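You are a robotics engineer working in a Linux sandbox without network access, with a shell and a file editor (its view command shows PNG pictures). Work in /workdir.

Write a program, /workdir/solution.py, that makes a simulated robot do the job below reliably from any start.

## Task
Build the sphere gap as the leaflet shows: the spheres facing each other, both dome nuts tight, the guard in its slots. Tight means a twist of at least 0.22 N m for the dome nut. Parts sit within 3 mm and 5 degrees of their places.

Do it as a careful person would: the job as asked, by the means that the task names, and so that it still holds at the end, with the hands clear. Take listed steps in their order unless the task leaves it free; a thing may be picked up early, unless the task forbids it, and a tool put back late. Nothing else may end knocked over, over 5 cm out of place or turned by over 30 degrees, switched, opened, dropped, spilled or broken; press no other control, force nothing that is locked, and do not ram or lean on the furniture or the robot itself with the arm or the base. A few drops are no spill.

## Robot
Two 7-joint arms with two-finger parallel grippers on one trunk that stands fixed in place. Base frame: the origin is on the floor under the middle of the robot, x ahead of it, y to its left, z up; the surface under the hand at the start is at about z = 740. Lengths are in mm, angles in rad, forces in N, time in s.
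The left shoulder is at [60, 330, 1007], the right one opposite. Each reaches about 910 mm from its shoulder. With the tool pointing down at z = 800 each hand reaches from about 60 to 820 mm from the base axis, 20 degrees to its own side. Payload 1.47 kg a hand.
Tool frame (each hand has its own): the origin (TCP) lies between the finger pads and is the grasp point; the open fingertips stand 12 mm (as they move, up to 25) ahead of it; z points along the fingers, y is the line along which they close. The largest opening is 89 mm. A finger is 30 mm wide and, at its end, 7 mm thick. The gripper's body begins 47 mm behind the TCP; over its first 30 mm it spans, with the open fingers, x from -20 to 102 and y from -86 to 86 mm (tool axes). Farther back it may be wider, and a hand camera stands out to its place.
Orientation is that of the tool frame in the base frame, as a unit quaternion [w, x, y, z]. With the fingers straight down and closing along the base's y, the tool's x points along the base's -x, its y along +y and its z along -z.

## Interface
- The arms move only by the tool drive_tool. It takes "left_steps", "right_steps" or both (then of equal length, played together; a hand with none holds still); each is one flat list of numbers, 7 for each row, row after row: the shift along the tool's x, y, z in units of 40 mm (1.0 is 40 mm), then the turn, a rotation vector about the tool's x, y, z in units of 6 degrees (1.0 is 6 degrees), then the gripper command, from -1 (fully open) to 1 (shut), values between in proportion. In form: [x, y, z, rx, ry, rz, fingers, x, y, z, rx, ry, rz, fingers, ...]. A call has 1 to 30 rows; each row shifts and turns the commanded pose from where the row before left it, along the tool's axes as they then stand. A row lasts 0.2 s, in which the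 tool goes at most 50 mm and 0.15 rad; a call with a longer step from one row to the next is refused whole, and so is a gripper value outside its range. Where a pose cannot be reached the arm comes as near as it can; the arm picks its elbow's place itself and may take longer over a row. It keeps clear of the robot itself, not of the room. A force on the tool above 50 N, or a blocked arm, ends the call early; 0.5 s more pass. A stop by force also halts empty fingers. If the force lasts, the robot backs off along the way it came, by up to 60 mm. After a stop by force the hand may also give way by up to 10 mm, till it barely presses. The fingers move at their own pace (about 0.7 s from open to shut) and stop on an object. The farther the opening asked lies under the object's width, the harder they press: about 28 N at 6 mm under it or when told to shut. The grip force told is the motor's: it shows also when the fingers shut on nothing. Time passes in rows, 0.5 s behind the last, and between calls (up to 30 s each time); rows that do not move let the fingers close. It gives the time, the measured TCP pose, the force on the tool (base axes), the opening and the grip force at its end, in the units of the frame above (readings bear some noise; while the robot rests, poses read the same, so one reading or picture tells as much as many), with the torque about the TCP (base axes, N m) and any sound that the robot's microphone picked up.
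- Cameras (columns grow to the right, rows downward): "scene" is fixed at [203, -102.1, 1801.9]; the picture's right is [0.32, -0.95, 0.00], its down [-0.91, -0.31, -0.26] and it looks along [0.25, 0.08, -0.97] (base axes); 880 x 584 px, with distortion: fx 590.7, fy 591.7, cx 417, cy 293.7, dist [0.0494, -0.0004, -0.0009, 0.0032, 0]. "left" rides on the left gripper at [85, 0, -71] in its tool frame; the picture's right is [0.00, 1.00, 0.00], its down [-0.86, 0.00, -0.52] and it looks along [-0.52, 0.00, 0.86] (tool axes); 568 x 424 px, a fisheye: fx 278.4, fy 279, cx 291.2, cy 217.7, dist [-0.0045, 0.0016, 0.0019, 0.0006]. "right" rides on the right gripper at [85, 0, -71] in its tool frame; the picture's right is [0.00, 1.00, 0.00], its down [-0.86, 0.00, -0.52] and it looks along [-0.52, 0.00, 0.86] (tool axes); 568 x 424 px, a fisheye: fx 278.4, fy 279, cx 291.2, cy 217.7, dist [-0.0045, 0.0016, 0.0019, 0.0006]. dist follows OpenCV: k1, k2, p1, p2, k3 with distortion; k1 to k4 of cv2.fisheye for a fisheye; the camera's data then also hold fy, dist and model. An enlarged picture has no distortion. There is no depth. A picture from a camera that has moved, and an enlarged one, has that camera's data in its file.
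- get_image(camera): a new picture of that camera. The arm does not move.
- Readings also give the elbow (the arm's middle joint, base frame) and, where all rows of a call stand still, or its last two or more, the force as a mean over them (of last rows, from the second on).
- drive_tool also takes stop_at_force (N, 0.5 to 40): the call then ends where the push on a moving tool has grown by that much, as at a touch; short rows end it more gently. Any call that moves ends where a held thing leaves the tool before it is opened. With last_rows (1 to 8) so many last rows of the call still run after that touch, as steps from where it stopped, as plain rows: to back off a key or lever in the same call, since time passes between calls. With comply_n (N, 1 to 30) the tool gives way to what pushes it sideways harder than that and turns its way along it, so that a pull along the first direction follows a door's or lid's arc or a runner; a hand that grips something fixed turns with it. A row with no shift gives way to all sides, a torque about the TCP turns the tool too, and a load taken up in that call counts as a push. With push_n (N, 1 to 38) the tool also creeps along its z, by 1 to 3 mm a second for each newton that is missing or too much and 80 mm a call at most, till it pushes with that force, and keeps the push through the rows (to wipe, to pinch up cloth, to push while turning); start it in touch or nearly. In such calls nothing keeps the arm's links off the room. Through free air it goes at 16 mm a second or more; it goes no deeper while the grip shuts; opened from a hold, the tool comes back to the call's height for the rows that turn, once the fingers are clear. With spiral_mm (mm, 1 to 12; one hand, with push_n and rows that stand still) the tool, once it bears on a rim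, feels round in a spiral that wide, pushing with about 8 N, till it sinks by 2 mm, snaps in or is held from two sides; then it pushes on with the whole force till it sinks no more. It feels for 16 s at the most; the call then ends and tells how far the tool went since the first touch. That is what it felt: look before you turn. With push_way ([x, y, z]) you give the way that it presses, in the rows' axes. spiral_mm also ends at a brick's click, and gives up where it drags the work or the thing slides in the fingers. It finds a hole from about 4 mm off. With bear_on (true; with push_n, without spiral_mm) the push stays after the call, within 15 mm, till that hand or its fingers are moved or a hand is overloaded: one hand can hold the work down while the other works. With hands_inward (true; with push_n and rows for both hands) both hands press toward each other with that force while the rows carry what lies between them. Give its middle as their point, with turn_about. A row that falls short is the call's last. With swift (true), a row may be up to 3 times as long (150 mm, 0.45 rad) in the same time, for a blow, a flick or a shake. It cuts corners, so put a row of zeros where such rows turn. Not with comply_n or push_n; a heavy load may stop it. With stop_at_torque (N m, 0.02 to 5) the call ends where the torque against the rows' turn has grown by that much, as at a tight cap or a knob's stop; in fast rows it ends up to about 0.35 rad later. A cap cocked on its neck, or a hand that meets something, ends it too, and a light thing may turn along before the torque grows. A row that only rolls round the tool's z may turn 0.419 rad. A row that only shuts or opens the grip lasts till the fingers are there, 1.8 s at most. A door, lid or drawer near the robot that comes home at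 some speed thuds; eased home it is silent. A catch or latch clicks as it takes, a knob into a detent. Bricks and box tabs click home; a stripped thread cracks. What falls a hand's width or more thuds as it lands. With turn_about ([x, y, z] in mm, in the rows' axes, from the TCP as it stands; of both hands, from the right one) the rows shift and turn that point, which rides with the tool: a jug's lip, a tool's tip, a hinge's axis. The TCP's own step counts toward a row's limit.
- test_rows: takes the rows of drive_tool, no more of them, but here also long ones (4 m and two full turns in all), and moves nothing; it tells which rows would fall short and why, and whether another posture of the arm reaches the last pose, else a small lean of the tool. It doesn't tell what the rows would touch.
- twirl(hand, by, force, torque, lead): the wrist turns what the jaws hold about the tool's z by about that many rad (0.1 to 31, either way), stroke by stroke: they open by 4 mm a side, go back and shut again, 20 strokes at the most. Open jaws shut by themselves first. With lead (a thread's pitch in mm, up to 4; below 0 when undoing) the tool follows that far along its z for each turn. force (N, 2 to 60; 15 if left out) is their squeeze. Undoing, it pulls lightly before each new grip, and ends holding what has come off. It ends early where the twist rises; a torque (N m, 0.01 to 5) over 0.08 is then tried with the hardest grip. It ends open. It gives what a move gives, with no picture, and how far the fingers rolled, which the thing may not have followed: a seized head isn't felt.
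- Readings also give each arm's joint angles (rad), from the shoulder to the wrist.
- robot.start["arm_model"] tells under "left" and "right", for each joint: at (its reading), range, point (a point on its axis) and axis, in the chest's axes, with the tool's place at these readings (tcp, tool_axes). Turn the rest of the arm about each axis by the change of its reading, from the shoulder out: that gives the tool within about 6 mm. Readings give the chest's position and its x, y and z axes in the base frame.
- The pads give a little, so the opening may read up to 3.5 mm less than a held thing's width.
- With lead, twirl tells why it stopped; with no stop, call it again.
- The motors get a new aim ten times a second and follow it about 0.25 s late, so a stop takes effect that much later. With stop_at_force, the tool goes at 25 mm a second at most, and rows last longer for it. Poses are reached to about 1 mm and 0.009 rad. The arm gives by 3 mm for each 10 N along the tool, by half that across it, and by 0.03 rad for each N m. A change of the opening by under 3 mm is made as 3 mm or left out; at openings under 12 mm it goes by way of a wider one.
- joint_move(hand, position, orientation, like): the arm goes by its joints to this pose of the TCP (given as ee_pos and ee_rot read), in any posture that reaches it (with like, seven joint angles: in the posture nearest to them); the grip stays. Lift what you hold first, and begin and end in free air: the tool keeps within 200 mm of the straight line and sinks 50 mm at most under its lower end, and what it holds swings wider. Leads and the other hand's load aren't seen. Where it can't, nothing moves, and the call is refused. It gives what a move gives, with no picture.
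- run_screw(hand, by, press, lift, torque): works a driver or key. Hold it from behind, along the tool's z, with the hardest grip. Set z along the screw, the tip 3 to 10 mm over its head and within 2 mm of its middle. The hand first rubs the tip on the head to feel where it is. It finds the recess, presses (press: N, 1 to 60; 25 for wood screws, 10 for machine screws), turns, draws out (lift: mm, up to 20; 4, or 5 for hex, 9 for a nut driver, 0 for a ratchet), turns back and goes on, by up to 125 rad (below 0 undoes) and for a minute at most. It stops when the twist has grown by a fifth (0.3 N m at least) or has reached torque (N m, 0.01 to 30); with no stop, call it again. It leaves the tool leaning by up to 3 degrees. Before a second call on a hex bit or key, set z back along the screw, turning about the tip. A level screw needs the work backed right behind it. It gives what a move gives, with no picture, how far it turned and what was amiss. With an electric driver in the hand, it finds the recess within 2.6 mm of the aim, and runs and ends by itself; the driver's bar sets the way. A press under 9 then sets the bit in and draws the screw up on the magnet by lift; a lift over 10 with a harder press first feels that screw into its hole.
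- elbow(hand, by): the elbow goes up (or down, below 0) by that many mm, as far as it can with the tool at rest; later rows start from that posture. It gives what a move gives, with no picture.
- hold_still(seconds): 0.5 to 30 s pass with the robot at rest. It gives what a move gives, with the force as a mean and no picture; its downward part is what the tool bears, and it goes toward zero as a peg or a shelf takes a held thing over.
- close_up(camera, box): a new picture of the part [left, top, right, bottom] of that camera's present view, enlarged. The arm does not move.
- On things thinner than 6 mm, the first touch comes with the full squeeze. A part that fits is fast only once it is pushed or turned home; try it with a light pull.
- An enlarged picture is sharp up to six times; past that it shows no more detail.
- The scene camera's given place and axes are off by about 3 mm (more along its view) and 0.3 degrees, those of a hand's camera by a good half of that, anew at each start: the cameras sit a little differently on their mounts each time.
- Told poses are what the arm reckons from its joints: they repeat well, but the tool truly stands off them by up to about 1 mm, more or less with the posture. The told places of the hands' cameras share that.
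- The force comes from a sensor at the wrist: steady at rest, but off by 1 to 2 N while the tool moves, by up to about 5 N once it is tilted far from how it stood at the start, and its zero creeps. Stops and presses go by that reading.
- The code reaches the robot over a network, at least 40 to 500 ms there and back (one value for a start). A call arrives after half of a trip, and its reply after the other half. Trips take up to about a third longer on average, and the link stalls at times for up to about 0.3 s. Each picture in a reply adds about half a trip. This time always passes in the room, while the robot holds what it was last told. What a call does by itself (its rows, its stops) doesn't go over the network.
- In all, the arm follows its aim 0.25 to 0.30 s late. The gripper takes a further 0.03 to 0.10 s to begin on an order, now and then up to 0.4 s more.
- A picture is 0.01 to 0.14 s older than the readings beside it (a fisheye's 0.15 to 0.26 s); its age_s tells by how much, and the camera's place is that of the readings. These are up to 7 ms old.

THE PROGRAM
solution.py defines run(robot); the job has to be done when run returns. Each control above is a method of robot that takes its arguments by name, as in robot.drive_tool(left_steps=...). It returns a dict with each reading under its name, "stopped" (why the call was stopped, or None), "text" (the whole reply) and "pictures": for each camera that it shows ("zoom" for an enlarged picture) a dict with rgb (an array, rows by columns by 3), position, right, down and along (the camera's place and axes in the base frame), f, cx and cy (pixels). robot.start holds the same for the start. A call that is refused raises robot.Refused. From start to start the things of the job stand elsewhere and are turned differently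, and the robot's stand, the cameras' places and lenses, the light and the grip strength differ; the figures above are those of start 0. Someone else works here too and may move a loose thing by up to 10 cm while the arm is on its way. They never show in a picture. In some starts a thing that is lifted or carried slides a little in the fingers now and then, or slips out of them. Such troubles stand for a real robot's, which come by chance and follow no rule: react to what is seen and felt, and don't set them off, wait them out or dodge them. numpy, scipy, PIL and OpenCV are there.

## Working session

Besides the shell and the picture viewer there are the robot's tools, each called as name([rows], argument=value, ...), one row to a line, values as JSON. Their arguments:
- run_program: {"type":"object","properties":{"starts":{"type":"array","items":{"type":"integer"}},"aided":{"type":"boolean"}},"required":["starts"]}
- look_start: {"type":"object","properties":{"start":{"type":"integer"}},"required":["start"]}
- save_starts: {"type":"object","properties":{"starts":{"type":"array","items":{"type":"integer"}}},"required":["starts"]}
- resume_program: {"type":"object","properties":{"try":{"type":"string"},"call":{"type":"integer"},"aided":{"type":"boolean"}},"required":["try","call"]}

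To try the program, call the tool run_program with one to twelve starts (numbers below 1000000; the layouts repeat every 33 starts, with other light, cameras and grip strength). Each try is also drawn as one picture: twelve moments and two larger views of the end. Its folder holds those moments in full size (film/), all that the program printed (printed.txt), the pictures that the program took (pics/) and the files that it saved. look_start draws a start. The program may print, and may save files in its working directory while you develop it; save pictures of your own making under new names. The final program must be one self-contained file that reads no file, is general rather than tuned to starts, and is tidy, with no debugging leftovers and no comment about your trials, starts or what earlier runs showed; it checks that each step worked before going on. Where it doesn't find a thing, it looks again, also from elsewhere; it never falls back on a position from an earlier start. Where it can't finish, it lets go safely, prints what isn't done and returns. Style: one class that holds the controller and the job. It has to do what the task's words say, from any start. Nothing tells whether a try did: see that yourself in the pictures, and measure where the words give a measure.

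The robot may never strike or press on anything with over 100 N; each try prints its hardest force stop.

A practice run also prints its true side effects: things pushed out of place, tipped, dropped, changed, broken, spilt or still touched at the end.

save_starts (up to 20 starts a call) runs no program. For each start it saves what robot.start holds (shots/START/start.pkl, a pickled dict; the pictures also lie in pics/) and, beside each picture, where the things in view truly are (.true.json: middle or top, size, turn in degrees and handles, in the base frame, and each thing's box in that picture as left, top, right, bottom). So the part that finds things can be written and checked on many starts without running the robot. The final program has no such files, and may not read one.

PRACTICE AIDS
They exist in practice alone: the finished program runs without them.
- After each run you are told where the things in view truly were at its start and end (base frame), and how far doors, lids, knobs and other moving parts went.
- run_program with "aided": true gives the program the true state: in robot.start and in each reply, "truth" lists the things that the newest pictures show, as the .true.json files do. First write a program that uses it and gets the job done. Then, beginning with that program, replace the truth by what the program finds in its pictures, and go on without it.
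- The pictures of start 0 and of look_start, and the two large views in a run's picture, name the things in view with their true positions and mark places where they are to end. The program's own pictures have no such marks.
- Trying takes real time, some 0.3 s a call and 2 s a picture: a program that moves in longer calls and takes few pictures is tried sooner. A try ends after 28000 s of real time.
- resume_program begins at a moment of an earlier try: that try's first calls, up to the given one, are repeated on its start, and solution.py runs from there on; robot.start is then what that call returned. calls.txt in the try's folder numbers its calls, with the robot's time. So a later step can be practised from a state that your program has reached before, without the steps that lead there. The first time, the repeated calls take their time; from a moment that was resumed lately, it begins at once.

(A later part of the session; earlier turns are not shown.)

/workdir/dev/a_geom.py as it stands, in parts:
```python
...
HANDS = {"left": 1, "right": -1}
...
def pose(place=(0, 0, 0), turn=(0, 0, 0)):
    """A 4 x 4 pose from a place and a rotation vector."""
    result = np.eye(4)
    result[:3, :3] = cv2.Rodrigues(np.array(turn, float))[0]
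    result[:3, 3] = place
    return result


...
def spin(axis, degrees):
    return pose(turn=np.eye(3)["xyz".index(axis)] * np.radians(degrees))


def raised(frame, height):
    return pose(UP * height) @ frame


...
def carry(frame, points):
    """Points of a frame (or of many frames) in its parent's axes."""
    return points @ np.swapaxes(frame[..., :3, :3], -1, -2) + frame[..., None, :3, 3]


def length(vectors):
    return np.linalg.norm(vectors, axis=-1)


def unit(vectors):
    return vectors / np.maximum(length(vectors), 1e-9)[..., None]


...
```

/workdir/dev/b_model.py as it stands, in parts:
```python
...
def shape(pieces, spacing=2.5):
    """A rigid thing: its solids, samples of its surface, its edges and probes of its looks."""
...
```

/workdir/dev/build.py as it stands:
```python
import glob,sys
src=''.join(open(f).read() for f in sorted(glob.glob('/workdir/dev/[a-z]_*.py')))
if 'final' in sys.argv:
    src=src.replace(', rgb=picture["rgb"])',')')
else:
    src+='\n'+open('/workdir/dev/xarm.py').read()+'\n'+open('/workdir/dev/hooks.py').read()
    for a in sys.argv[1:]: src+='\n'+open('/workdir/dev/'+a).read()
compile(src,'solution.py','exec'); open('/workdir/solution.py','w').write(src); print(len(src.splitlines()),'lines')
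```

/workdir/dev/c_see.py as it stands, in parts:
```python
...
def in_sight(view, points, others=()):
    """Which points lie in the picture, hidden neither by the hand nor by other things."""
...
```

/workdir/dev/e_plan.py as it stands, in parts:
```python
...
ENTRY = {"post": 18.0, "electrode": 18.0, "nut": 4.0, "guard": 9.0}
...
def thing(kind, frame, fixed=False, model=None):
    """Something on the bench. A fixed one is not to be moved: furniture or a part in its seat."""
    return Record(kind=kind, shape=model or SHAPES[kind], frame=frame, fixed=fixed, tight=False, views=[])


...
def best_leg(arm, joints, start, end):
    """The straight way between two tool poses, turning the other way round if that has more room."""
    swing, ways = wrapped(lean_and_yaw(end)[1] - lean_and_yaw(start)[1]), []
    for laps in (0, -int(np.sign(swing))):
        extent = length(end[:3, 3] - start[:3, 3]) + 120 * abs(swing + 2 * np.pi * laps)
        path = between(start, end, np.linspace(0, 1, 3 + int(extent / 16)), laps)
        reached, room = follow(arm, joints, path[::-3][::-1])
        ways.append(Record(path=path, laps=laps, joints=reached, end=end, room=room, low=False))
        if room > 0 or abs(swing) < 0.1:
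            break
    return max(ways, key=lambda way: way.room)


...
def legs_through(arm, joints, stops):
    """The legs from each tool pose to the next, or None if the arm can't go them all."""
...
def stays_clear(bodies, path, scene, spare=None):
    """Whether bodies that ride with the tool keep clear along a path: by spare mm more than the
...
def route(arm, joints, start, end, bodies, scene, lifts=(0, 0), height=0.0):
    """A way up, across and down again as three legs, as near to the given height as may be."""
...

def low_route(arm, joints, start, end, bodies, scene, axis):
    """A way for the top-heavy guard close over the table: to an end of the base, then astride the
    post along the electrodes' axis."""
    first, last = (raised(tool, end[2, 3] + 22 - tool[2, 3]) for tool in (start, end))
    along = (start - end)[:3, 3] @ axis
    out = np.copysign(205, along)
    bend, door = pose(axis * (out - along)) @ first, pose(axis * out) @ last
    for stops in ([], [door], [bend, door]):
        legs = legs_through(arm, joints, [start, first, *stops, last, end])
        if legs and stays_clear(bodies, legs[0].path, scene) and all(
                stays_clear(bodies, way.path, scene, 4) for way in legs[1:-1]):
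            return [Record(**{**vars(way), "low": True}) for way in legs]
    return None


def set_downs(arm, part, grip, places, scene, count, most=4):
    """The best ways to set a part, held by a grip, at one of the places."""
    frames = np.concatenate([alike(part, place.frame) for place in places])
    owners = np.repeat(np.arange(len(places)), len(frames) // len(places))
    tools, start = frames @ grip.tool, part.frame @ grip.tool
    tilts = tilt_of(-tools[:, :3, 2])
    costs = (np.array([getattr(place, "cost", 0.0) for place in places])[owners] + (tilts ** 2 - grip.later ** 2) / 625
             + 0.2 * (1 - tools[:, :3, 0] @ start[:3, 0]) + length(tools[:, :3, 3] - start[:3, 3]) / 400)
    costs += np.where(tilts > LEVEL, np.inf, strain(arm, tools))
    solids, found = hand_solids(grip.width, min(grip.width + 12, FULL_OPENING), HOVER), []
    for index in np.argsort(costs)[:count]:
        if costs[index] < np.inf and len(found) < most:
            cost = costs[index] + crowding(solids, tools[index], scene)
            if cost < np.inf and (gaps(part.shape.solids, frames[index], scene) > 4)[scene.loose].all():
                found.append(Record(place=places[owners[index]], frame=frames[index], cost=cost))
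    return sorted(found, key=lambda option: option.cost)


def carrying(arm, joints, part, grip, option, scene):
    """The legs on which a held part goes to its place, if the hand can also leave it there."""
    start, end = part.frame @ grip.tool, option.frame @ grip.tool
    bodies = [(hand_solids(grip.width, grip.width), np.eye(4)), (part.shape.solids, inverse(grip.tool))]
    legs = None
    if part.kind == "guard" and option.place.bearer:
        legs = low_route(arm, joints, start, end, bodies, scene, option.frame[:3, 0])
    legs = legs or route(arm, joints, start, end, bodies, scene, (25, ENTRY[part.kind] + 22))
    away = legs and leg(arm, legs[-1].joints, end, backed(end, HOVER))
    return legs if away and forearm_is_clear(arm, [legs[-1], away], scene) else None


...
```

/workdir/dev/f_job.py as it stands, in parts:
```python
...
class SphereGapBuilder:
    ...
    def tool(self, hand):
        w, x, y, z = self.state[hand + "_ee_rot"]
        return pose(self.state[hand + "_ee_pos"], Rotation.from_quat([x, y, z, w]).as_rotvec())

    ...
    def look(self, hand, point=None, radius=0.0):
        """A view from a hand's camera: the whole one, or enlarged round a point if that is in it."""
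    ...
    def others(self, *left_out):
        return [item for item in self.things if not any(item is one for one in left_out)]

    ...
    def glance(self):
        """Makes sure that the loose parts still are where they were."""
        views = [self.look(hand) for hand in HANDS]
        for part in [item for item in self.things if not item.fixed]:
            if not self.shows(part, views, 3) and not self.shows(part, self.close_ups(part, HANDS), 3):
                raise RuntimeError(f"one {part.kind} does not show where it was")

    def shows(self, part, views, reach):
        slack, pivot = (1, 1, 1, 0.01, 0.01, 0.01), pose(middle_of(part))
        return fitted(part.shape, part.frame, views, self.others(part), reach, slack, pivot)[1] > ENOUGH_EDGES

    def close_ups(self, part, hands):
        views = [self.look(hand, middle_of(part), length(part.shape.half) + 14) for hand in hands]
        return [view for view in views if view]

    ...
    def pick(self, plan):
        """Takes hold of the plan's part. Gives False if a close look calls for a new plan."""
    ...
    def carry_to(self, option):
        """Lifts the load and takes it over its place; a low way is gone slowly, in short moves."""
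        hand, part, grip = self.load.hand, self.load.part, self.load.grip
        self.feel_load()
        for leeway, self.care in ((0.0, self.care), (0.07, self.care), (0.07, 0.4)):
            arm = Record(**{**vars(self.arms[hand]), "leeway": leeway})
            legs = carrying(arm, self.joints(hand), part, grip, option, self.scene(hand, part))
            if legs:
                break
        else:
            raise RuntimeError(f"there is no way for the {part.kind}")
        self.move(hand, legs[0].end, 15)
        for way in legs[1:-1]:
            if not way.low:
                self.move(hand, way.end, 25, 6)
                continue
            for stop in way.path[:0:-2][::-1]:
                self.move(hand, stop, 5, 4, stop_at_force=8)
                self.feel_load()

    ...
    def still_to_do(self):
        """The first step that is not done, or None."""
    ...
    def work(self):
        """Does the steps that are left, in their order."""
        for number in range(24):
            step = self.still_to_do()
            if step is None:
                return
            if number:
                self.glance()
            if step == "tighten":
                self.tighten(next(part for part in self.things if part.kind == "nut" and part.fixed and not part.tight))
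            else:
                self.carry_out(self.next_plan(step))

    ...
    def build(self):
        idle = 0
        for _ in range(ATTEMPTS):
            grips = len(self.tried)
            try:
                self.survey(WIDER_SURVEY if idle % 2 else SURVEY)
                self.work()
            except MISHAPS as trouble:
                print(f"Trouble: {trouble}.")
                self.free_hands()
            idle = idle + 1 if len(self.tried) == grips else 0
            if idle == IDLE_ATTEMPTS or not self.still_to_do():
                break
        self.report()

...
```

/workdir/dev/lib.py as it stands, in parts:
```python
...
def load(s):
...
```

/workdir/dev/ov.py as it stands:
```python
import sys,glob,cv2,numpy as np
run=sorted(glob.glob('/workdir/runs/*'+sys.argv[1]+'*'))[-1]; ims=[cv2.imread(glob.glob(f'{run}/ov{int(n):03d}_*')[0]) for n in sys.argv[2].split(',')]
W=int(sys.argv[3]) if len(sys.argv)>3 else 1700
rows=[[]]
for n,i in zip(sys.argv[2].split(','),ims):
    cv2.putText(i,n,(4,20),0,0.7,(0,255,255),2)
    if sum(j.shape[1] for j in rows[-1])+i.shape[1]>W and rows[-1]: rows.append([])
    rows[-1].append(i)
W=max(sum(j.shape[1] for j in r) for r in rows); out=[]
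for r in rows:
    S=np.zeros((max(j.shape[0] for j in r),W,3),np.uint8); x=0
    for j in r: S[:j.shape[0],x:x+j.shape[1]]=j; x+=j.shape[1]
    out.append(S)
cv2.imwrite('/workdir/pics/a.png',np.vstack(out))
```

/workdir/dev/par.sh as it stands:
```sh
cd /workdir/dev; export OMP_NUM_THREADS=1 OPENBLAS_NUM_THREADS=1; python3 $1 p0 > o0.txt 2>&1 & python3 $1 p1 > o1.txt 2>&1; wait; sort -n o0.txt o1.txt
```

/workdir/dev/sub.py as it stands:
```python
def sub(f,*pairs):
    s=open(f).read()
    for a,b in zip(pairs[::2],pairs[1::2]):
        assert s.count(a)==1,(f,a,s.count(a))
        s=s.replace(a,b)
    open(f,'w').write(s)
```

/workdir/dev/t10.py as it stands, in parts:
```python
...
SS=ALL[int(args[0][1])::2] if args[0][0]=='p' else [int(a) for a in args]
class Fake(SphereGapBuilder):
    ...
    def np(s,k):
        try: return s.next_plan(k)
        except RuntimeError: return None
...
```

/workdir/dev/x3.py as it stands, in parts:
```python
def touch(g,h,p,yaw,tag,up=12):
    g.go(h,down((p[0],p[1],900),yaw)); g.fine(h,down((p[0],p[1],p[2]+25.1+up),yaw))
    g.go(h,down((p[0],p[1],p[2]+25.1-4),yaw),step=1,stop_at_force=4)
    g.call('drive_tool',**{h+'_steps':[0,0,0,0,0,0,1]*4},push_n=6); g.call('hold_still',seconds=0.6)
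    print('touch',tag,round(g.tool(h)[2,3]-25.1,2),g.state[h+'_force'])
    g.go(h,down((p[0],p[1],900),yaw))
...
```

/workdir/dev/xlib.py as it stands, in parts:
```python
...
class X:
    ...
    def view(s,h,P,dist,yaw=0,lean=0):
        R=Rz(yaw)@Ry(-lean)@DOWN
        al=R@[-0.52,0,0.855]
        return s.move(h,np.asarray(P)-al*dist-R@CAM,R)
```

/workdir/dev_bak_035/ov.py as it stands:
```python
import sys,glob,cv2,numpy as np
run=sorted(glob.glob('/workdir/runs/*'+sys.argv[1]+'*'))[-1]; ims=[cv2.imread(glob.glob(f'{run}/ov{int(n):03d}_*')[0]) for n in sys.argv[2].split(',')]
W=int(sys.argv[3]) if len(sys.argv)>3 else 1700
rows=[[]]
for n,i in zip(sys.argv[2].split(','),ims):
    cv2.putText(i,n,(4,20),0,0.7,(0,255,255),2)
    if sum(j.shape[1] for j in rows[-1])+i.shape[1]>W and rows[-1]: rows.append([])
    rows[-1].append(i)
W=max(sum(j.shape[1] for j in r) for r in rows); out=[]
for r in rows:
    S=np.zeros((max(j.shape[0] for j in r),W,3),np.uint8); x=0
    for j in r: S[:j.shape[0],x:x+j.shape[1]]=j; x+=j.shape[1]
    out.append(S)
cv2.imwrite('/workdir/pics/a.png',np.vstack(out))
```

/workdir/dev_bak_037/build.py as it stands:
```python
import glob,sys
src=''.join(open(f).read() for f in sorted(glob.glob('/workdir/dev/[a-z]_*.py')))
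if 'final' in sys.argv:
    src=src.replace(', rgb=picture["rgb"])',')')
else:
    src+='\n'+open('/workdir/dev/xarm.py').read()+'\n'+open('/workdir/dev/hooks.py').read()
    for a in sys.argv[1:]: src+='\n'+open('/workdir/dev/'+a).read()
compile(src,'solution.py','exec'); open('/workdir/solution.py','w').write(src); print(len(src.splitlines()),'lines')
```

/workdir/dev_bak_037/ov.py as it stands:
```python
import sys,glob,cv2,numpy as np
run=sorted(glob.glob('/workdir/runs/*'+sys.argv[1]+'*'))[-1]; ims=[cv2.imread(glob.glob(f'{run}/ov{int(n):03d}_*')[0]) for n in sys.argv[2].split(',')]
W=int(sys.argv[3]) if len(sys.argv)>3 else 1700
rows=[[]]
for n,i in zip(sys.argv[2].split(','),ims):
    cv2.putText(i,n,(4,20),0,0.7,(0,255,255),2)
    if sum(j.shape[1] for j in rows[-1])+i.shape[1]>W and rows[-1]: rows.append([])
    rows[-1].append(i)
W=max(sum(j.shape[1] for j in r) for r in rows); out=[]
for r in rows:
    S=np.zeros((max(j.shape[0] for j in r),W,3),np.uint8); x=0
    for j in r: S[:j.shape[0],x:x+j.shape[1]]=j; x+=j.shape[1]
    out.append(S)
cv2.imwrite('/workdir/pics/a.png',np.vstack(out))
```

```bash
cd /workdir; grep -v " roll\| JM \|unwound" runs/047_start416/log.txt | tail -34 | head -13 | cut -c1-520; for f in runs/03[5-9]*/log.txt runs/047*/log.txt; do python3 - $f <<'E'
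import sys,re
L=open(sys.argv[1]).read().split('\n'); plan=pick=None
for i,l in enumerate(L):
    if ' PLAN ' in l: plan=l
    if ' pick True' in l: pick=l
    if 'STOP' in l and 'left the tool' in l:
        k=re.search(r'(post|electrode|nut|guard)\[(.*?)\].*-> \[(.*?)\]',plan)
        nxt=[m for m in L[i:] if ' survey ' in m][:1]
        now=re.findall(k.group(1)+r'\[(.*?)\] (t\d+)',nxt[0]) if nxt else ''
        print(sys.argv[1].split('/')[1],k.group(1),k.group(2),'->',k.group(3),'| call +%d'%(int(l.split()[0])-int(pick.split()[0])),re.search(r'row \d+',l).group(0),'|',now)
E
done; python3 dev/ov.py 047_start370 40,41,48,49 1700
```

```text
 184  287  420  sight 1.1 ov025 d[0.  1.9 1.3] r[-2.4 -0.   0.6] met 0.41 n2 w 24.1  
 188  294  428  lower -0.2 [-0.1, -0.1, -0.2] stopped in row 18 
 192  298  434  seated electrode#[440.2 -29.2 867.6] t90 y91 ov026 d[0.1 0.4 0.1] r[ 0.  -0.1  0.3] met 0.69 n2 
 197  303  441  glance g0.59 n0.65 n0.68
 197  303  446 PLAN seat right nut[ 288.  -141.7  751.9] t0 y-145 -> [440.  -34.2 876.7] cost 1.2 care 1.0 w33 open 53 depth 7 tilt 0/0 yaw 90/94
 200  310  453  confirm 0.9 ov027 d[ 0.5  0.6 -0. ] r[-0.   0.   0.3] met 0.62 n9 fresh 0.51 
 203  316  459  confirm 0.7 ov028 d[0.2 0.6 0. ] r[-0.  -0.   0.1] met 0.65 n2 fresh 0.58 
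 207  320  463   shut 33.6 None
 207  320  463  pick True width 33.6 [0.0, 0.0, -0.2] 
 208  323  467 STOP drive_tool stopped in row 8 (right hand): the held thing left the tool; the commanded pose is now the measured one
 208  323  467 TROUBLE in carry_to the right hand was stopped: stopped in row 8 (right hand): the held thing left the tool; the commanded pose is now the measured one ov029 d[ 0.1  0.4 -0. ] r[-0. -0.  0.] met 0.58 n1
 233  358  520 survey base[439.9  40.3 756.6] t0 y90; post#[440.  115.9 818.7] t0 y-90; post#[439.9 -34.4 818.7] t0 y90; electrode#[439.6 111.  867.4] t90 y-90; electrode#[440.2 -29.2 867.6] t90 y91; leaflet[654.8  41.3 871.6] t30 y-90; holder[434.  269.3 760. ] t0 y-94; guard[ 482.2 -197.3  823.8] t0 y53; nut[ 270.5 -223.3  751.9] t0 y150
 233  358  529 PLAN seat right nut[ 270.5 -223.3  751.9] t0 y150 -> [440.  -34.2 876.7] cost 1.3 care 1.0 w33 open 53 depth 7 tilt 0/0 yaw -90/-86
035_start349 electrode 374.   36.4 763.5 ->  280.4 -225.8  756.2 | call +1 row 9 | [('395.7  91.7 758.5', 't85'), ('353.3 114.9 757.3', 't85')]
035_start349 guard  464.  -277.5  823.8 -> 439.6 -61.3 754.  | call +1 row 7 | [(' 410.8 -361.4  781.5', 't90')]
035_start350 nut  270.5 -222.5  751.9 -> 439.2 113.9 876.5 | call +1 row 8 | [(' 266.1 -224.8  762.3', 't0')]
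035_start350 nut  301.4 -160.2  757.2 ->  300.4 -146.6  752.5 | call +2 row 15 | [(' 299.2 -114.5  761. ', 't0')]
035_start350 nut 281.3 -98.9 756.4 -> 276.5 -75.6 752.5 | call +2 row 13 | [('244.  -16.  760.4', 't0')]
035_start350 guard  482.  -197.1  823.8 -> 439.5  39.1 754.  | call +1 row 10 | [('611.3  39.5 787.2', 't95')]
037_start359 electrode 303.3 -31.  757.1 -> 280.9  46.  756.2 | call +1 row 2 | [('300.4 -31.8 756.9', 't85')]
037_start359 electrode 278.1  49.5 756.7 -> 440.  -85.3 867.5 | call +2 row 4 | [('326.2 -32.5 757.7', 't85')]
037_start359 guard  416.  -251.6  823.8 -> 440.   -9.8 754.  | call +1 row 3 | [(' 416.2 -251.7  823.8', 't0')]
037_start370 post 399.4 -23.2 802.  -> 489.8 -35.2 756.  | call +2 row 7 | [('326.6 184.2 802. ', 't0'), ('422.6 -27.3 802. ', 't0')]
037_start370 nut  391.3 -172.8  751.9 -> 490.3 115.1 876.  | call +1 row 4 | [(' 386.6 -179.1  751.9', 't0')]
037_start378 nut 517.5 -64.3 751.9 ->  498.1 -289.6  740.  | call +1 row 3 | [('520.6 -77.7 751.9', 't0'), (' 278.  -318.1  751.9', 't0')]
037_start378 nut  278.4 -318.3  751.9 -> 438.5 -34.5 875.9 | call +2 row 7 | [(' 279.2 -192.   761.6', 't0')]
037_start378 nut  280.9 -185.9  754.7 ->  273.5 -165.8  752.5 | call +2 row 1 | [(' 303.  -214.3  751.9', 't0')]
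039_start400 post 409.6 179.5 802.  -> 490.4 165.3 756.  | call +2 row 1 | [('411.  180.3 802. ', 't0'), ('544.6 258.6 802. ', 't0')]
039_start400 electrode 376.   24.4 762.5 -> 489.8  15.  867.6 | call +1 row 5 | [('383.1  28.7 762.7', 't94'), ('626.1  40.7 757.1', 't85')]
047_start359 electrode 280.1  50.6 757.1 -> 440.  -85.5 867.4 | call +1 row 4 | [('279.9  48.9 757.9', 't84')]
047_start370 nut 571.8  67.1 751.9 ->  549.9 -140.3  740.  | call +1 row 6 | [('574.3  49.7 751.9', 't0'), ('322.5 -75.5 751.9', 't0')]
047_start370 nut 574.3  49.7 751.9 ->  549.9 -140.3  740.  | call +2 row 8 | [('582.  -73.9 761.4', 't0'), ('322.2 -75.9 751.9', 't0')]
047_start370 guard  522.3 -261.5  823.8 ->  409.8 -200.2  740.  | call +2 row 6 | [(' 476.  -224.8  823.8', 't0')]
047_start416 nut  288.  -141.7  751.9 -> 440.  -34.2 876.7 | call +1 row 8 | [(' 270.5 -223.3  751.9', 't0')]
```

View /workdir/pics/a.png

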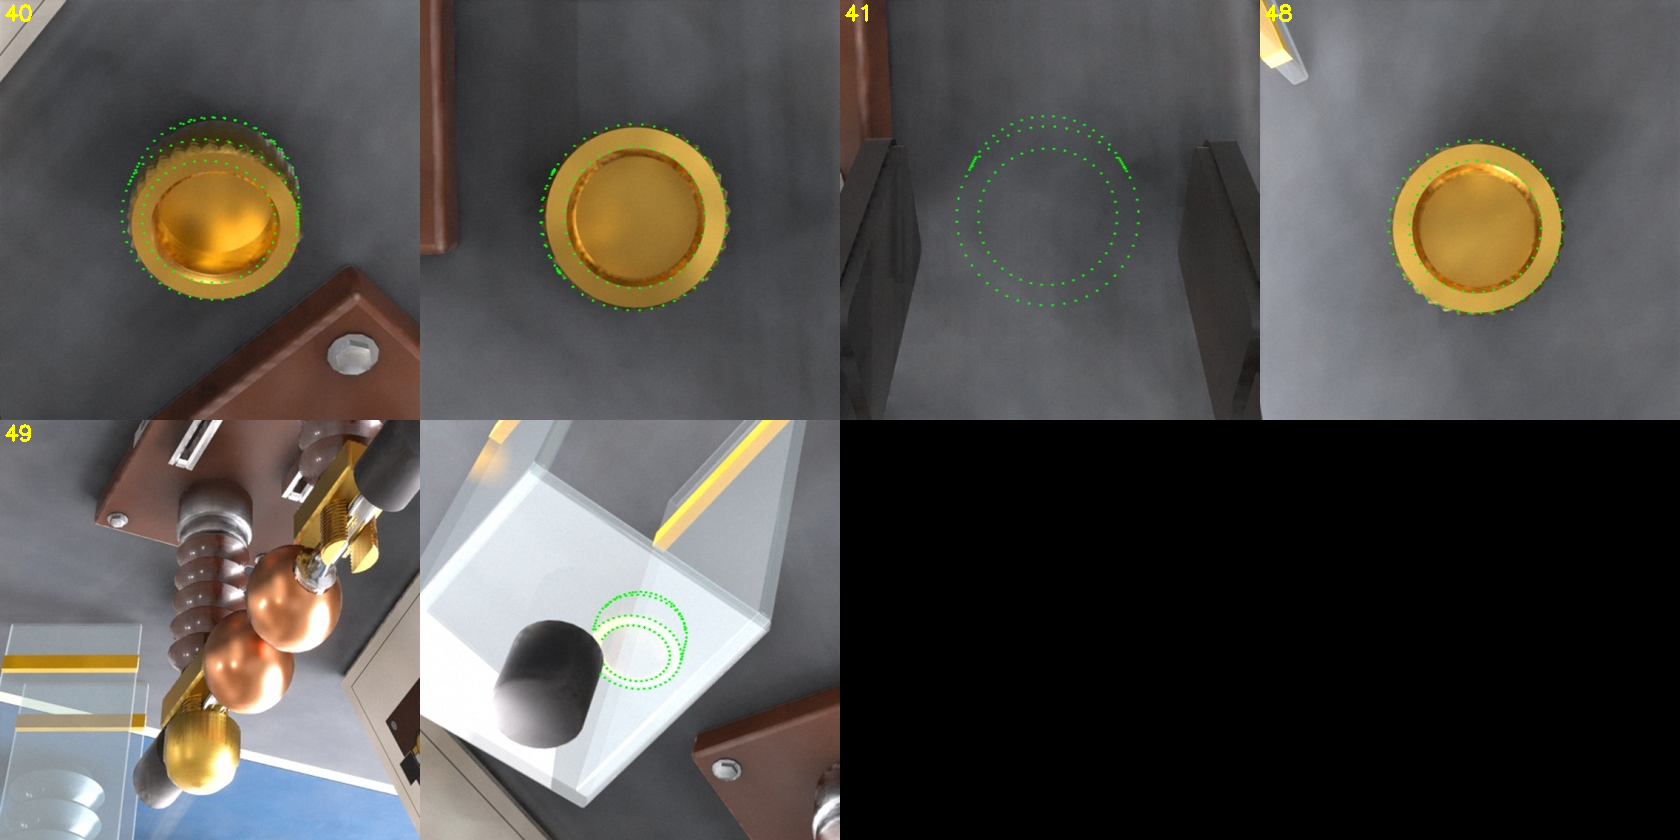

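```bash
cd /workdir/dev; python3 - <<'E'
from sub import sub
s=open('e_plan.py').read()
a=s.index('def low_route('); b=s.index('def set_downs(')
print(s[a:b])
new='''def astride(start, end, axis):
    """Stops for the top-heavy guard close over the table: to an end of the base, then astride the
    post along the electrodes' axis."""
    first, last = (raised(tool, end[2, 3] + 22 - tool[2, 3]) for tool in (start, end))
    along = (start - end)[:3, 3] @ axis
    out = np.copysign(205, along)
    bend, door = pose(axis * (out - along)) @ first, pose(axis * out) @ last
    return [[start, first, *stops, last, end] for stops in ([], [door], [bend, door])]


def late_lifts(start, end, height):
    """Stops for a nut, which rolls far if it falls far: close over the table, and up only beside its post."""
    last, back = raised(end, height), (start - end)[:3, 3] * (1, 1, 0)
    for aside, lift in product((85, 110, 135, 160), (25, 50)):
        if aside < length(back) - 15:
            first, door = raised(start, lift), pose(unit(back) * aside) @ last
            yield [start, first, raised(door, first[2, 3] - door[2, 3]), door, last, end]


def low_route(arm, joints, choices, bodies, scene, slow=False):
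    """The legs through the first of these lists of stops that leaves room on the way."""
    for stops in choices:
        legs = stays_clear(bodies, stops[1:-1], scene, 4) and legs_through(arm, joints, stops)
        if legs and stays_clear(bodies, legs[0].path, scene) and all(
                stays_clear(bodies, way.path, scene, 4) for way in legs[1:-1]):
            return [Record(**{**vars(way), "slow": slow}) for way in legs]
    return None


'''
open('e_plan.py','w').write(s[:a]+new+s[b:])
sub('e_plan.py','low=False','slow=False',
'''    legs = None
    if part.kind == "guard" and option.place.bearer:
        legs = low_route(arm, joints, start, end, bodies, scene, option.frame[:3, 0])
    legs = legs or route(arm, joints, start, end, bodies, scene, (25, ENTRY[part.kind] + 22))
''','''    legs, height = None, ENTRY[part.kind] + 22
    if option.place.bearer and part.kind == "guard":
        legs = low_route(arm, joints, astride(start, end, option.frame[:3, 0]), bodies, scene, slow=True)
    if option.place.bearer and part.kind == "nut":
        legs = low_route(arm, joints, late_lifts(start, end, height), bodies, scene)
    legs = legs or route(arm, joints, start, end, bodies, scene, (25, height))
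''')
sub('f_job.py','if not way.low:','if not way.slow:',
'"""Lifts the load and takes it over its place; a low way is gone slowly, in short moves."""',
'"""Lifts the load and takes it over its place; a slow way is gone in short moves that stop at a touch."""',
'''        """Makes sure that the loose parts still are where they were."""
        views = [self.look(hand) for hand in HANDS]
        for part in [item for item in self.things if not item.fixed]:
            if not self.shows(part, views, 3) and not self.shows(part, self.close_ups(part, HANDS), 3):
                raise RuntimeError(f"one {part.kind} does not show where it was")
''','''        """Makes sure that the loose parts in plain sight still are where they were."""
        wide = [self.look(hand) for hand in HANDS]
        for part in [item for item in self.things if not item.fixed]:
            screens = [thing(item.kind, item.frame, model=Record(opaque=item.shape.solids))
                       for item in self.others(part)]
            views = [view for view in wide if in_sight(view, carry(part.frame, part.shape.cloud), screens).mean() > 0.6]
            hands = [view.side for view in views]
            if views and not self.shows(part, views, 3) and not self.shows(part, self.close_ups(part, hands), 3):
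                raise RuntimeError(f"one {part.kind} does not show where it was")
''',
'''        for number in range(24):
            step = self.still_to_do()
            if step is None:
                return
            if number:
                self.glance()
''','''        grips = len(self.tried)
        for _ in range(24):
            step = self.still_to_do()
            if step is None:
                return
            if len(self.tried) > grips:
                self.glance()
''')
E
grep -n "\.low\b\|\"low\"" *.py | head; python3 build.py; awk 'length>120{print FILENAME":"FNR": "length}' [a-z]_*.py
cat > t42.py <<'E'
exec(open('t10.py').read().split('for s in SS:')[0])
for s in SS:
    g=Fake(pickle.load(open(f'cache/found{s}.pkl','rb'))); out=f'{s} '; t0=time.time()
    for n in range(12):
        k=g.still_to_do()
        if k is None: break
        p=g.np(k)
        if p is None: out+=f'NO PLAN {k}'; break
        out+=('' if p.seating else '*')+f'{p.part.kind[0]}{p.hand[0].upper()}{p.cost:.0f}'
        if p.seating and k in('nut','guard'):
            L=carrying(g.arms[p.hand],p.legs[-1].joints,p.part,p.grip,p.option,p.scene); S=L[0].path[0]
            out+='[%d lift%.0f dist%.0f'%(len(L),L[0].end[2,3]-S[2,3],length((L[-1].end-S)[:2,3]))+(' door%.0f'%length((L[1].end-L[-1].end)[:2,3]) if len(L)>3 and k=='nut' else '')+('s' if L[1].slow else '')+']'
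        out+=' '
        p.part.frame=p.option.frame; p.part.fixed=p.seating; p.part.tight=True
    print(out,'%.0fs'%(time.time()-t0),flush=True)
E
(timeout 1500 sh par.sh t42.py > r42.txt 2>&1 &) ; sleep 560; cat o0.txt o1.txt | sort -n
```

```text
def low_route(arm, joints, start, end, bodies, scene, axis):
    """A way for the top-heavy guard close over the table: to an end of the base, then astride the
    post along the electrodes' axis."""
    first, last = (raised(tool, end[2, 3] + 22 - tool[2, 3]) for tool in (start, end))
    along = (start - end)[:3, 3] @ axis
    out = np.copysign(205, along)
    bend, door = pose(axis * (out - along)) @ first, pose(axis * out) @ last
    for stops in ([], [door], [bend, door]):
        legs = legs_through(arm, joints, [start, first, *stops, last, end])
        if legs and stays_clear(bodies, legs[0].path, scene) and all(
                stays_clear(bodies, way.path, scene, 4) for way in legs[1:-1]):
            return [Record(**{**vars(way), "low": True}) for way in legs]
    return None



f_job.py:391:            if not way.low:
t34.py:17:        out+=('' if q.seating else '*')+f'{q.part.kind[0]}{q.hand[0].upper()}{q.cost:.0f}'+(f'({t1:.0f}/{t2:.0f})' if max(t1,t2)>13 else '')+f'w{q.grip.width:.0f}'+('!' if g.care<1 else '')+(f' low{len(legs)}' if legs[0].low else ' up%.0f'%(legs[1].end[2,3]-(q.option.frame@q.grip.tool)[2,3]))+' '
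1914 lines
                                                                                                                                                                                     ^^^^^^^^^
                                                                                                                                                                                     ^^^^^^^^^
    out+='[%d lift%.0f dist%.0f'%(len(L),L[0].end[2,3]-S[2,3],length((L[-1].end-S)[:2,3]))+(' door%.0f'%length((L[1].end-L[-1].end)[:2,3]) if len(L)>3 and k=='nut' else '')+('s' if L[1].slow else '')+']'
    out+='[%d lift%.0f dist%.0f'%(len(L),L[0].end[2,3]-S[2,3],length((L[-1].end-S)[:2,3]))+(' door%.0f'%length((L[1].end-L[-1].end)[:2,3]) if len(L)>3 and k=='nut' else '')+('s' if L[1].slow else '')+']'
  File "/workdir/dev/t42.py", line 12, in <module>
  File "/workdir/dev/t42.py", line 12, in <module>
AttributeError: 'types.SimpleNamespace' object has no attribute 'slow'. Did you mean: 'low'?
AttributeError: 'types.SimpleNamespace' object has no attribute 'slow'. Did you mean: 'low'?
Traceback (most recent call last):
Traceback (most recent call last):Traceback (most recent call last):
  File "<stdin>", line 36, in <module>
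  File "/workdir/dev/sub.py", line 4, in sub
    assert s.count(a)==1,(f,a,s.count(a))
           ^^^^^^^^^^^^^
AssertionError: ('e_plan.py', 'low=False', 2)
```

```bash
cd /workdir/dev; python3 - <<'E'
from sub import sub
sub('e_plan.py','room=room, low=False','room=room, slow=False',
'''    legs = None
    if part.kind == "guard" and option.place.bearer:
        legs = low_route(arm, joints, start, end, bodies, scene, option.frame[:3, 0])
    legs = legs or route(arm, joints, start, end, bodies, scene, (25, ENTRY[part.kind] + 22))
''','''    legs, height = None, ENTRY[part.kind] + 22
    if option.place.bearer and part.kind == "guard":
        legs = low_route(arm, joints, astride(start, end, option.frame[:3, 0]), bodies, scene, slow=True)
    if option.place.bearer and part.kind == "nut":
        legs = low_route(arm, joints, late_lifts(start, end, height), bodies, scene)
    legs = legs or route(arm, joints, start, end, bodies, scene, (25, height))
''')
sub('f_job.py','if not way.low:','if not way.slow:',
'"""Lifts the load and takes it over its place; a low way is gone slowly, in short moves."""',
'"""Lifts the load and takes it over its place; a slow way is gone in short moves that stop at a touch."""',
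'''        """Makes sure that the loose parts still are where they were."""
        views = [self.look(hand) for hand in HANDS]
        for part in [item for item in self.things if not item.fixed]:
            if not self.shows(part, views, 3) and not self.shows(part, self.close_ups(part, HANDS), 3):
                raise RuntimeError(f"one {part.kind} does not show where it was")
''','''        """Makes sure that the loose parts in plain sight still are where they were."""
        wide = [self.look(hand) for hand in HANDS]
        for part in [item for item in self.things if not item.fixed]:
            screens = [thing(item.kind, item.frame, model=Record(opaque=item.shape.solids))
                       for item in self.others(part)]
            views = [view for view in wide if in_sight(view, carry(part.frame, part.shape.cloud), screens).mean() > 0.6]
            hands = [view.side for view in views]
            if views and not self.shows(part, views, 3) and not self.shows(part, self.close_ups(part, hands), 3):
                raise RuntimeError(f"one {part.kind} does not show where it was")
''',
'''        for number in range(24):
            step = self.still_to_do()
            if step is None:
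                return
            if number:
                self.glance()
''','''        grips = len(self.tried)
        for _ in range(24):
            step = self.still_to_do()
            if step is None:
                return
            if len(self.tried) > grips:
                self.glance()
''')
E
python3 build.py; awk 'length>120{print FILENAME":"FNR": "length}' [a-z]_*.py; timeout 200 python3 t42.py 119 106 && { (timeout 1500 sh par.sh t42.py > r42.txt 2>&1 &) ; sleep 440; cat o0.txt o1.txt | sort -n; }
```

```text
1921 lines
119 *eL4 pR0 pL1 eL2 eR2 nR1[5 lift25 dist185 door110] nR2[3 lift133 dist377] gR1[4 lift36 dist241s]  19s
106 *eL5 *nL6 pR0 pL1 eL2 eR2 nR1[3 lift151 dist121] nR1[5 lift25 dist254 door160] gR1[4 lift36 dist302s]  33s
23 pL1 pL1 eL2 eL10 nR1[3 lift115 dist214] nR6[3 lift169 dist398] gR1[4 lift36 dist248s]  15s
99 *eL10 pL0 *pL5 *pL10 pL0 eR2 *eL3 eL3 nL4[3 lift151 dist86] nR1[5 lift25 dist248 door160] gR1[4 lift36 dist214s]  68s
100 *eL11 pR0 pL1 eR2 *eL9 eL3 nR1[3 lift133 dist120] nR6[3 lift169 dist349] gR1[4 lift36 dist250s]  43s
101 pL0 pL1 eL2 *eL5 eL3 nR1[5 lift25 dist168 door110] nR2[3 lift169 dist425] gR1[4 lift36 dist227s]  34s
102 pL1 pL1 eR4 eL2 nR1[3 lift151 dist203] nR3[3 lift187 dist404] gR1[4 lift36 dist201s]  21s
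103 pL0 pL1 eR3 eR5 nL1[5 lift25 dist126 door110] nR1[5 lift25 dist149 door110] gR1[4 lift36 dist228s]  31s
104 *eL4 pL0 pL1 eL2 eR3 nR8[3 lift151 dist96] nR1[3 lift169 dist307] gR1[4 lift36 dist287s]  30s
105 *eL6 pL0 pL1 eL2 eR3 nR1[5 lift50 dist130 door110] nR2[3 lift169 dist348] gR1[4 lift36 dist230s]  30s
106 *eL5 *nL6 pR0 pL1 eL2 eR2 nR1[3 lift151 dist121] nR1[5 lift25 dist254 door160] gR1[4 lift36 dist302s]  35s
107 pL0 pL1 eL2 *eR12 eL2 nR8[3 lift151 dist90] nR2[3 lift187 dist342] gR0[5 lift36 dist152s]  45s
108 pR0 *pR15 pR1 eL2 eR6 nR5[3 lift151 dist106] nR1[3 lift187 dist325] gR0[4 lift36 dist190s]  37s
109 pL0 pL1 eL3 eL3 nR5[3 lift151 dist107] nR1[5 lift25 dist192 door135] gR1[4 lift36 dist295s]  26s
110 *nR7 pR0 pL1 eL5 eL2 nR1[5 lift25 dist176 door135] nL2[5 lift25 dist258 door135] gR1[4 lift36 dist238s]  27s
111 *eR3 pL0 pL1 eR2 *eR9 eL2 nL2[3 lift151 dist76] nR1[3 lift115 dist215] gR1[4 lift36 dist251s]  45s
112 pL0 pL0 eL4 eL4 nR1[5 lift25 dist134 door110] nR2[3 lift169 dist265] gR0[5 lift36 dist147s]  24s
113 *eL6 *eR7 pL1 pL1 eL2 eR2 nR1[5 lift25 dist142 door110] nR4[3 lift187 dist325] gR1[4 lift36 dist238s]  33s
114 *eR3 *eL11 *nL13 pL1 pL1 eR5 eR2 nL1[3 lift133 dist123] nR1[5 lift25 dist210 door135] gR1[4 lift36 dist286s]  43s
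115 pR0 pL0 eL2 *eL6 eL2 nR1[3 lift169 dist244] nR6[3 lift187 dist401] gR1[4 lift36 dist223s]  24s
116 *gR2 pR0 pL1 eL2 eL3 nR1[5 lift25 dist134 door110] nR2[3 lift187 dist398] gR1[4 lift36 dist220s]  18s
117 pL2 pL1 eL2 eL3 nR1[3 lift133 dist123] nR2[3 lift169 dist351] gR1[4 lift36 dist227s]  16s
118 *eL6 *eL8 pR0 pL1 eL2 eR2 nR2[3 lift133 dist90] nL1[5 lift25 dist191 door110] gR1[4 lift36 dist219s]  50s
119 *eL4 pR0 pL1 eL2 eR2 nR1[5 lift25 dist185 door110] nR2[3 lift133 dist377] gR1[4 lift36 dist241s]  22s
120 pL1 pL0 eL2 eL3 nR1[3 lift151 dist105] nR2[3 lift169 dist427] gR1[4 lift36 dist263s]  26s
121 *eL4 *eL10 pR0 *pL7 *pR12 pR1 eL4 eL2 nR1[5 lift25 dist197 door110] nR2[3 lift169 dist338] gR1[4 lift36 dist268s]  64s
124 *eL9 pR0 pL1 eL2 eL3 nR5[3 lift151 dist95] nR1[5 lift25 dist167 door135] gR1[4 lift36 dist229s]  35s
126 pL0 pL1 eL2 eL3 nR1[5 lift25 dist163 door110] nR2[3 lift169 dist378] gR1[4 lift36 dist229s]  11s
```

```bash
cd /workdir/dev; pkill -f t42.py; python3 - <<'E'
from sub import sub
sub('e_plan.py',
'''    for aside, lift in product((85, 110, 135, 160), (25, 50)):
        if aside < length(back) - 15:
            first, door = raised(start, lift), pose(unit(back) * aside) @ last
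''','''    for lift, aside, swing in product((25, 50), (110, 135, 160), (0, 25, -25, 50, -50, 75, -75)):
        if aside < length(back) - 15:
            first, door = raised(start, lift), pose(spin("z", swing)[:3, :3] @ unit(back) * aside) @ last
''')
E
python3 build.py; awk 'length>120{print FILENAME":"FNR": "length}' [a-z]_*.py; (timeout 1500 sh par.sh t42.py > r42.txt 2>&1 &) ; sleep 570; cat o0.txt o1.txt | sort -n | sed 's/ gR[^ ]* [^ ]* / /' | cut -c1-170
```

```text
1921 lines
23 pL1 pL1 eL2 eL10 nR1[5 lift25 dist214 door135] nR6[3 lift169 dist398] dist248s]  15s
99 *eL10 pL0 *pL5 *pL10 pL0 eR2 *eL3 eL3 nL4[3 lift151 dist86] nR1[5 lift25 dist248 door110] dist214s]  70s
100 *eL11 pR0 pL1 eR2 *eL9 eL3 nR1[3 lift133 dist120] nR6[3 lift169 dist349] dist250s]  47s
101 pL0 pL1 eL2 *eL5 eL3 nR1[5 lift25 dist168 door110] nR2[5 lift25 dist425 door110] dist227s]  32s
102 pL1 pL1 eR4 eL2 nR1[5 lift25 dist203 door160] nR3[3 lift187 dist404] dist201s]  24s
103 pL0 pL1 eR3 eR5 nL1[5 lift25 dist126 door110] nR1[5 lift25 dist149 door110] dist228s]  30s
104 *eL4 pL0 pL1 eL2 eR3 nR8[3 lift151 dist96] nR1[5 lift25 dist307 door110] dist287s]  29s
105 *eL6 pL0 pL1 eL2 eR3 nR1[5 lift25 dist130 door110] nR2[5 lift25 dist348 door110] dist230s]  28s
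106 *eL5 *nL6 pR0 pL1 eL2 eR2 nR1[3 lift151 dist121] nR1[5 lift25 dist254 door110] dist302s]  34s
107 pL0 pL1 eL2 *eR12 eL2 nR8[3 lift151 dist90] nR2[3 lift187 dist342] dist152s]  46s
108 pR0 *pR15 pR1 eL2 eR6 nR5[3 lift151 dist106] nR1[3 lift187 dist325] dist190s]  36s
109 pL0 pL1 eL3 eL3 nR5[3 lift151 dist107] nR1[5 lift25 dist192 door110] dist295s]  24s
110 *nR7 pR0 pL1 eL5 eL2 nR1[5 lift25 dist176 door110] nL2[5 lift25 dist258 door110] dist238s]  27s
111 *eR3 pL0 pL1 eR2 *eR9 eL2 nL2[3 lift151 dist76] nR1[5 lift25 dist215 door110] dist251s]  41s
112 pL0 pL0 eL4 eL4 nR1[5 lift25 dist134 door110] nR2[3 lift169 dist265] dist147s]  23s
113 *eL6 *eR7 pL1 pL1 eL2 eR2 nR1[5 lift25 dist142 door110] nR4[3 lift187 dist325] dist238s]  31s
114 *eR3 *eL11 *nL13 pL1 pL1 eR5 eR2 nL1[3 lift133 dist123] nR1[5 lift25 dist210 door110] dist286s]  39s
115 pR0 pL0 eL2 *eL6 eL2 nR1[3 lift169 dist244] nR6[3 lift187 dist401] dist223s]  24s
116 *gR2 pR0 pL1 eL2 eL3 nR1[5 lift25 dist134 door110] nR2[3 lift187 dist398] dist220s]  17s
117 pL2 pL1 eL2 eL3 nR1[3 lift133 dist123] nR2[3 lift169 dist351] dist227s]  15s
118 *eL6 *eL8 pR0 pL1 eL2 eR2 nR2[3 lift133 dist90] nL1[5 lift25 dist191 door110] dist219s]  46s
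119 *eL4 pR0 pL1 eL2 eR2 nR1[5 lift25 dist185 door110] nR2[5 lift25 dist377 door110] dist241s]  19s
120 pL1 pL0 eL2 eL3 nR1[3 lift151 dist105] nR2[5 lift25 dist427 door110] dist263s]  24s
121 *eL4 *eL10 pR0 *pL7 *pR12 pR1 eL4 eL2 nR1[5 lift25 dist197 door110] nR2[5 lift25 dist338 door110] dist268s]  58s
123 *eL3 pL0 *pL17 pR0 eL3 eL2 nR1[3 lift151 dist105] *gR2 nR5[3 lift187 dist263] dist260s]  54s
124 *eL9 pR0 pL1 eL2 eL3 nR5[3 lift151 dist95] nR1[5 lift25 dist167 door110] dist229s]  32s
125 *eL3 pL0 pL1 eR2 eL3 nR1[5 lift25 dist132 door110] nR4[3 lift187 dist327] dist315s]  22s
126 pL0 pL1 eL2 eL3 nR1[5 lift25 dist163 door110] nR2[5 lift25 dist378 door110] dist229s]  10s
127 *eL9 pL0 pL1 eL2 eL3 nL1[5 lift25 dist163 door110] nR1[3 lift97 dist177] dist222s]  30s
128 *eL7 pL1 pL1 eR2 *eR4 eL2 nL2[3 lift151 dist110] nR1[5 lift25 dist163 door110] dist242s]  50s
129 *eL5 pL0 pL0 eL2 eL3 nR1[5 lift25 dist168 door110] nR2[5 lift25 dist357 door110] dist271s]  24s
130 pL1 *pR12 pL1 eR2 eL2 nL1[3 lift133 dist121] nR1[5 lift25 dist181 door110] dist222s]  28s
```

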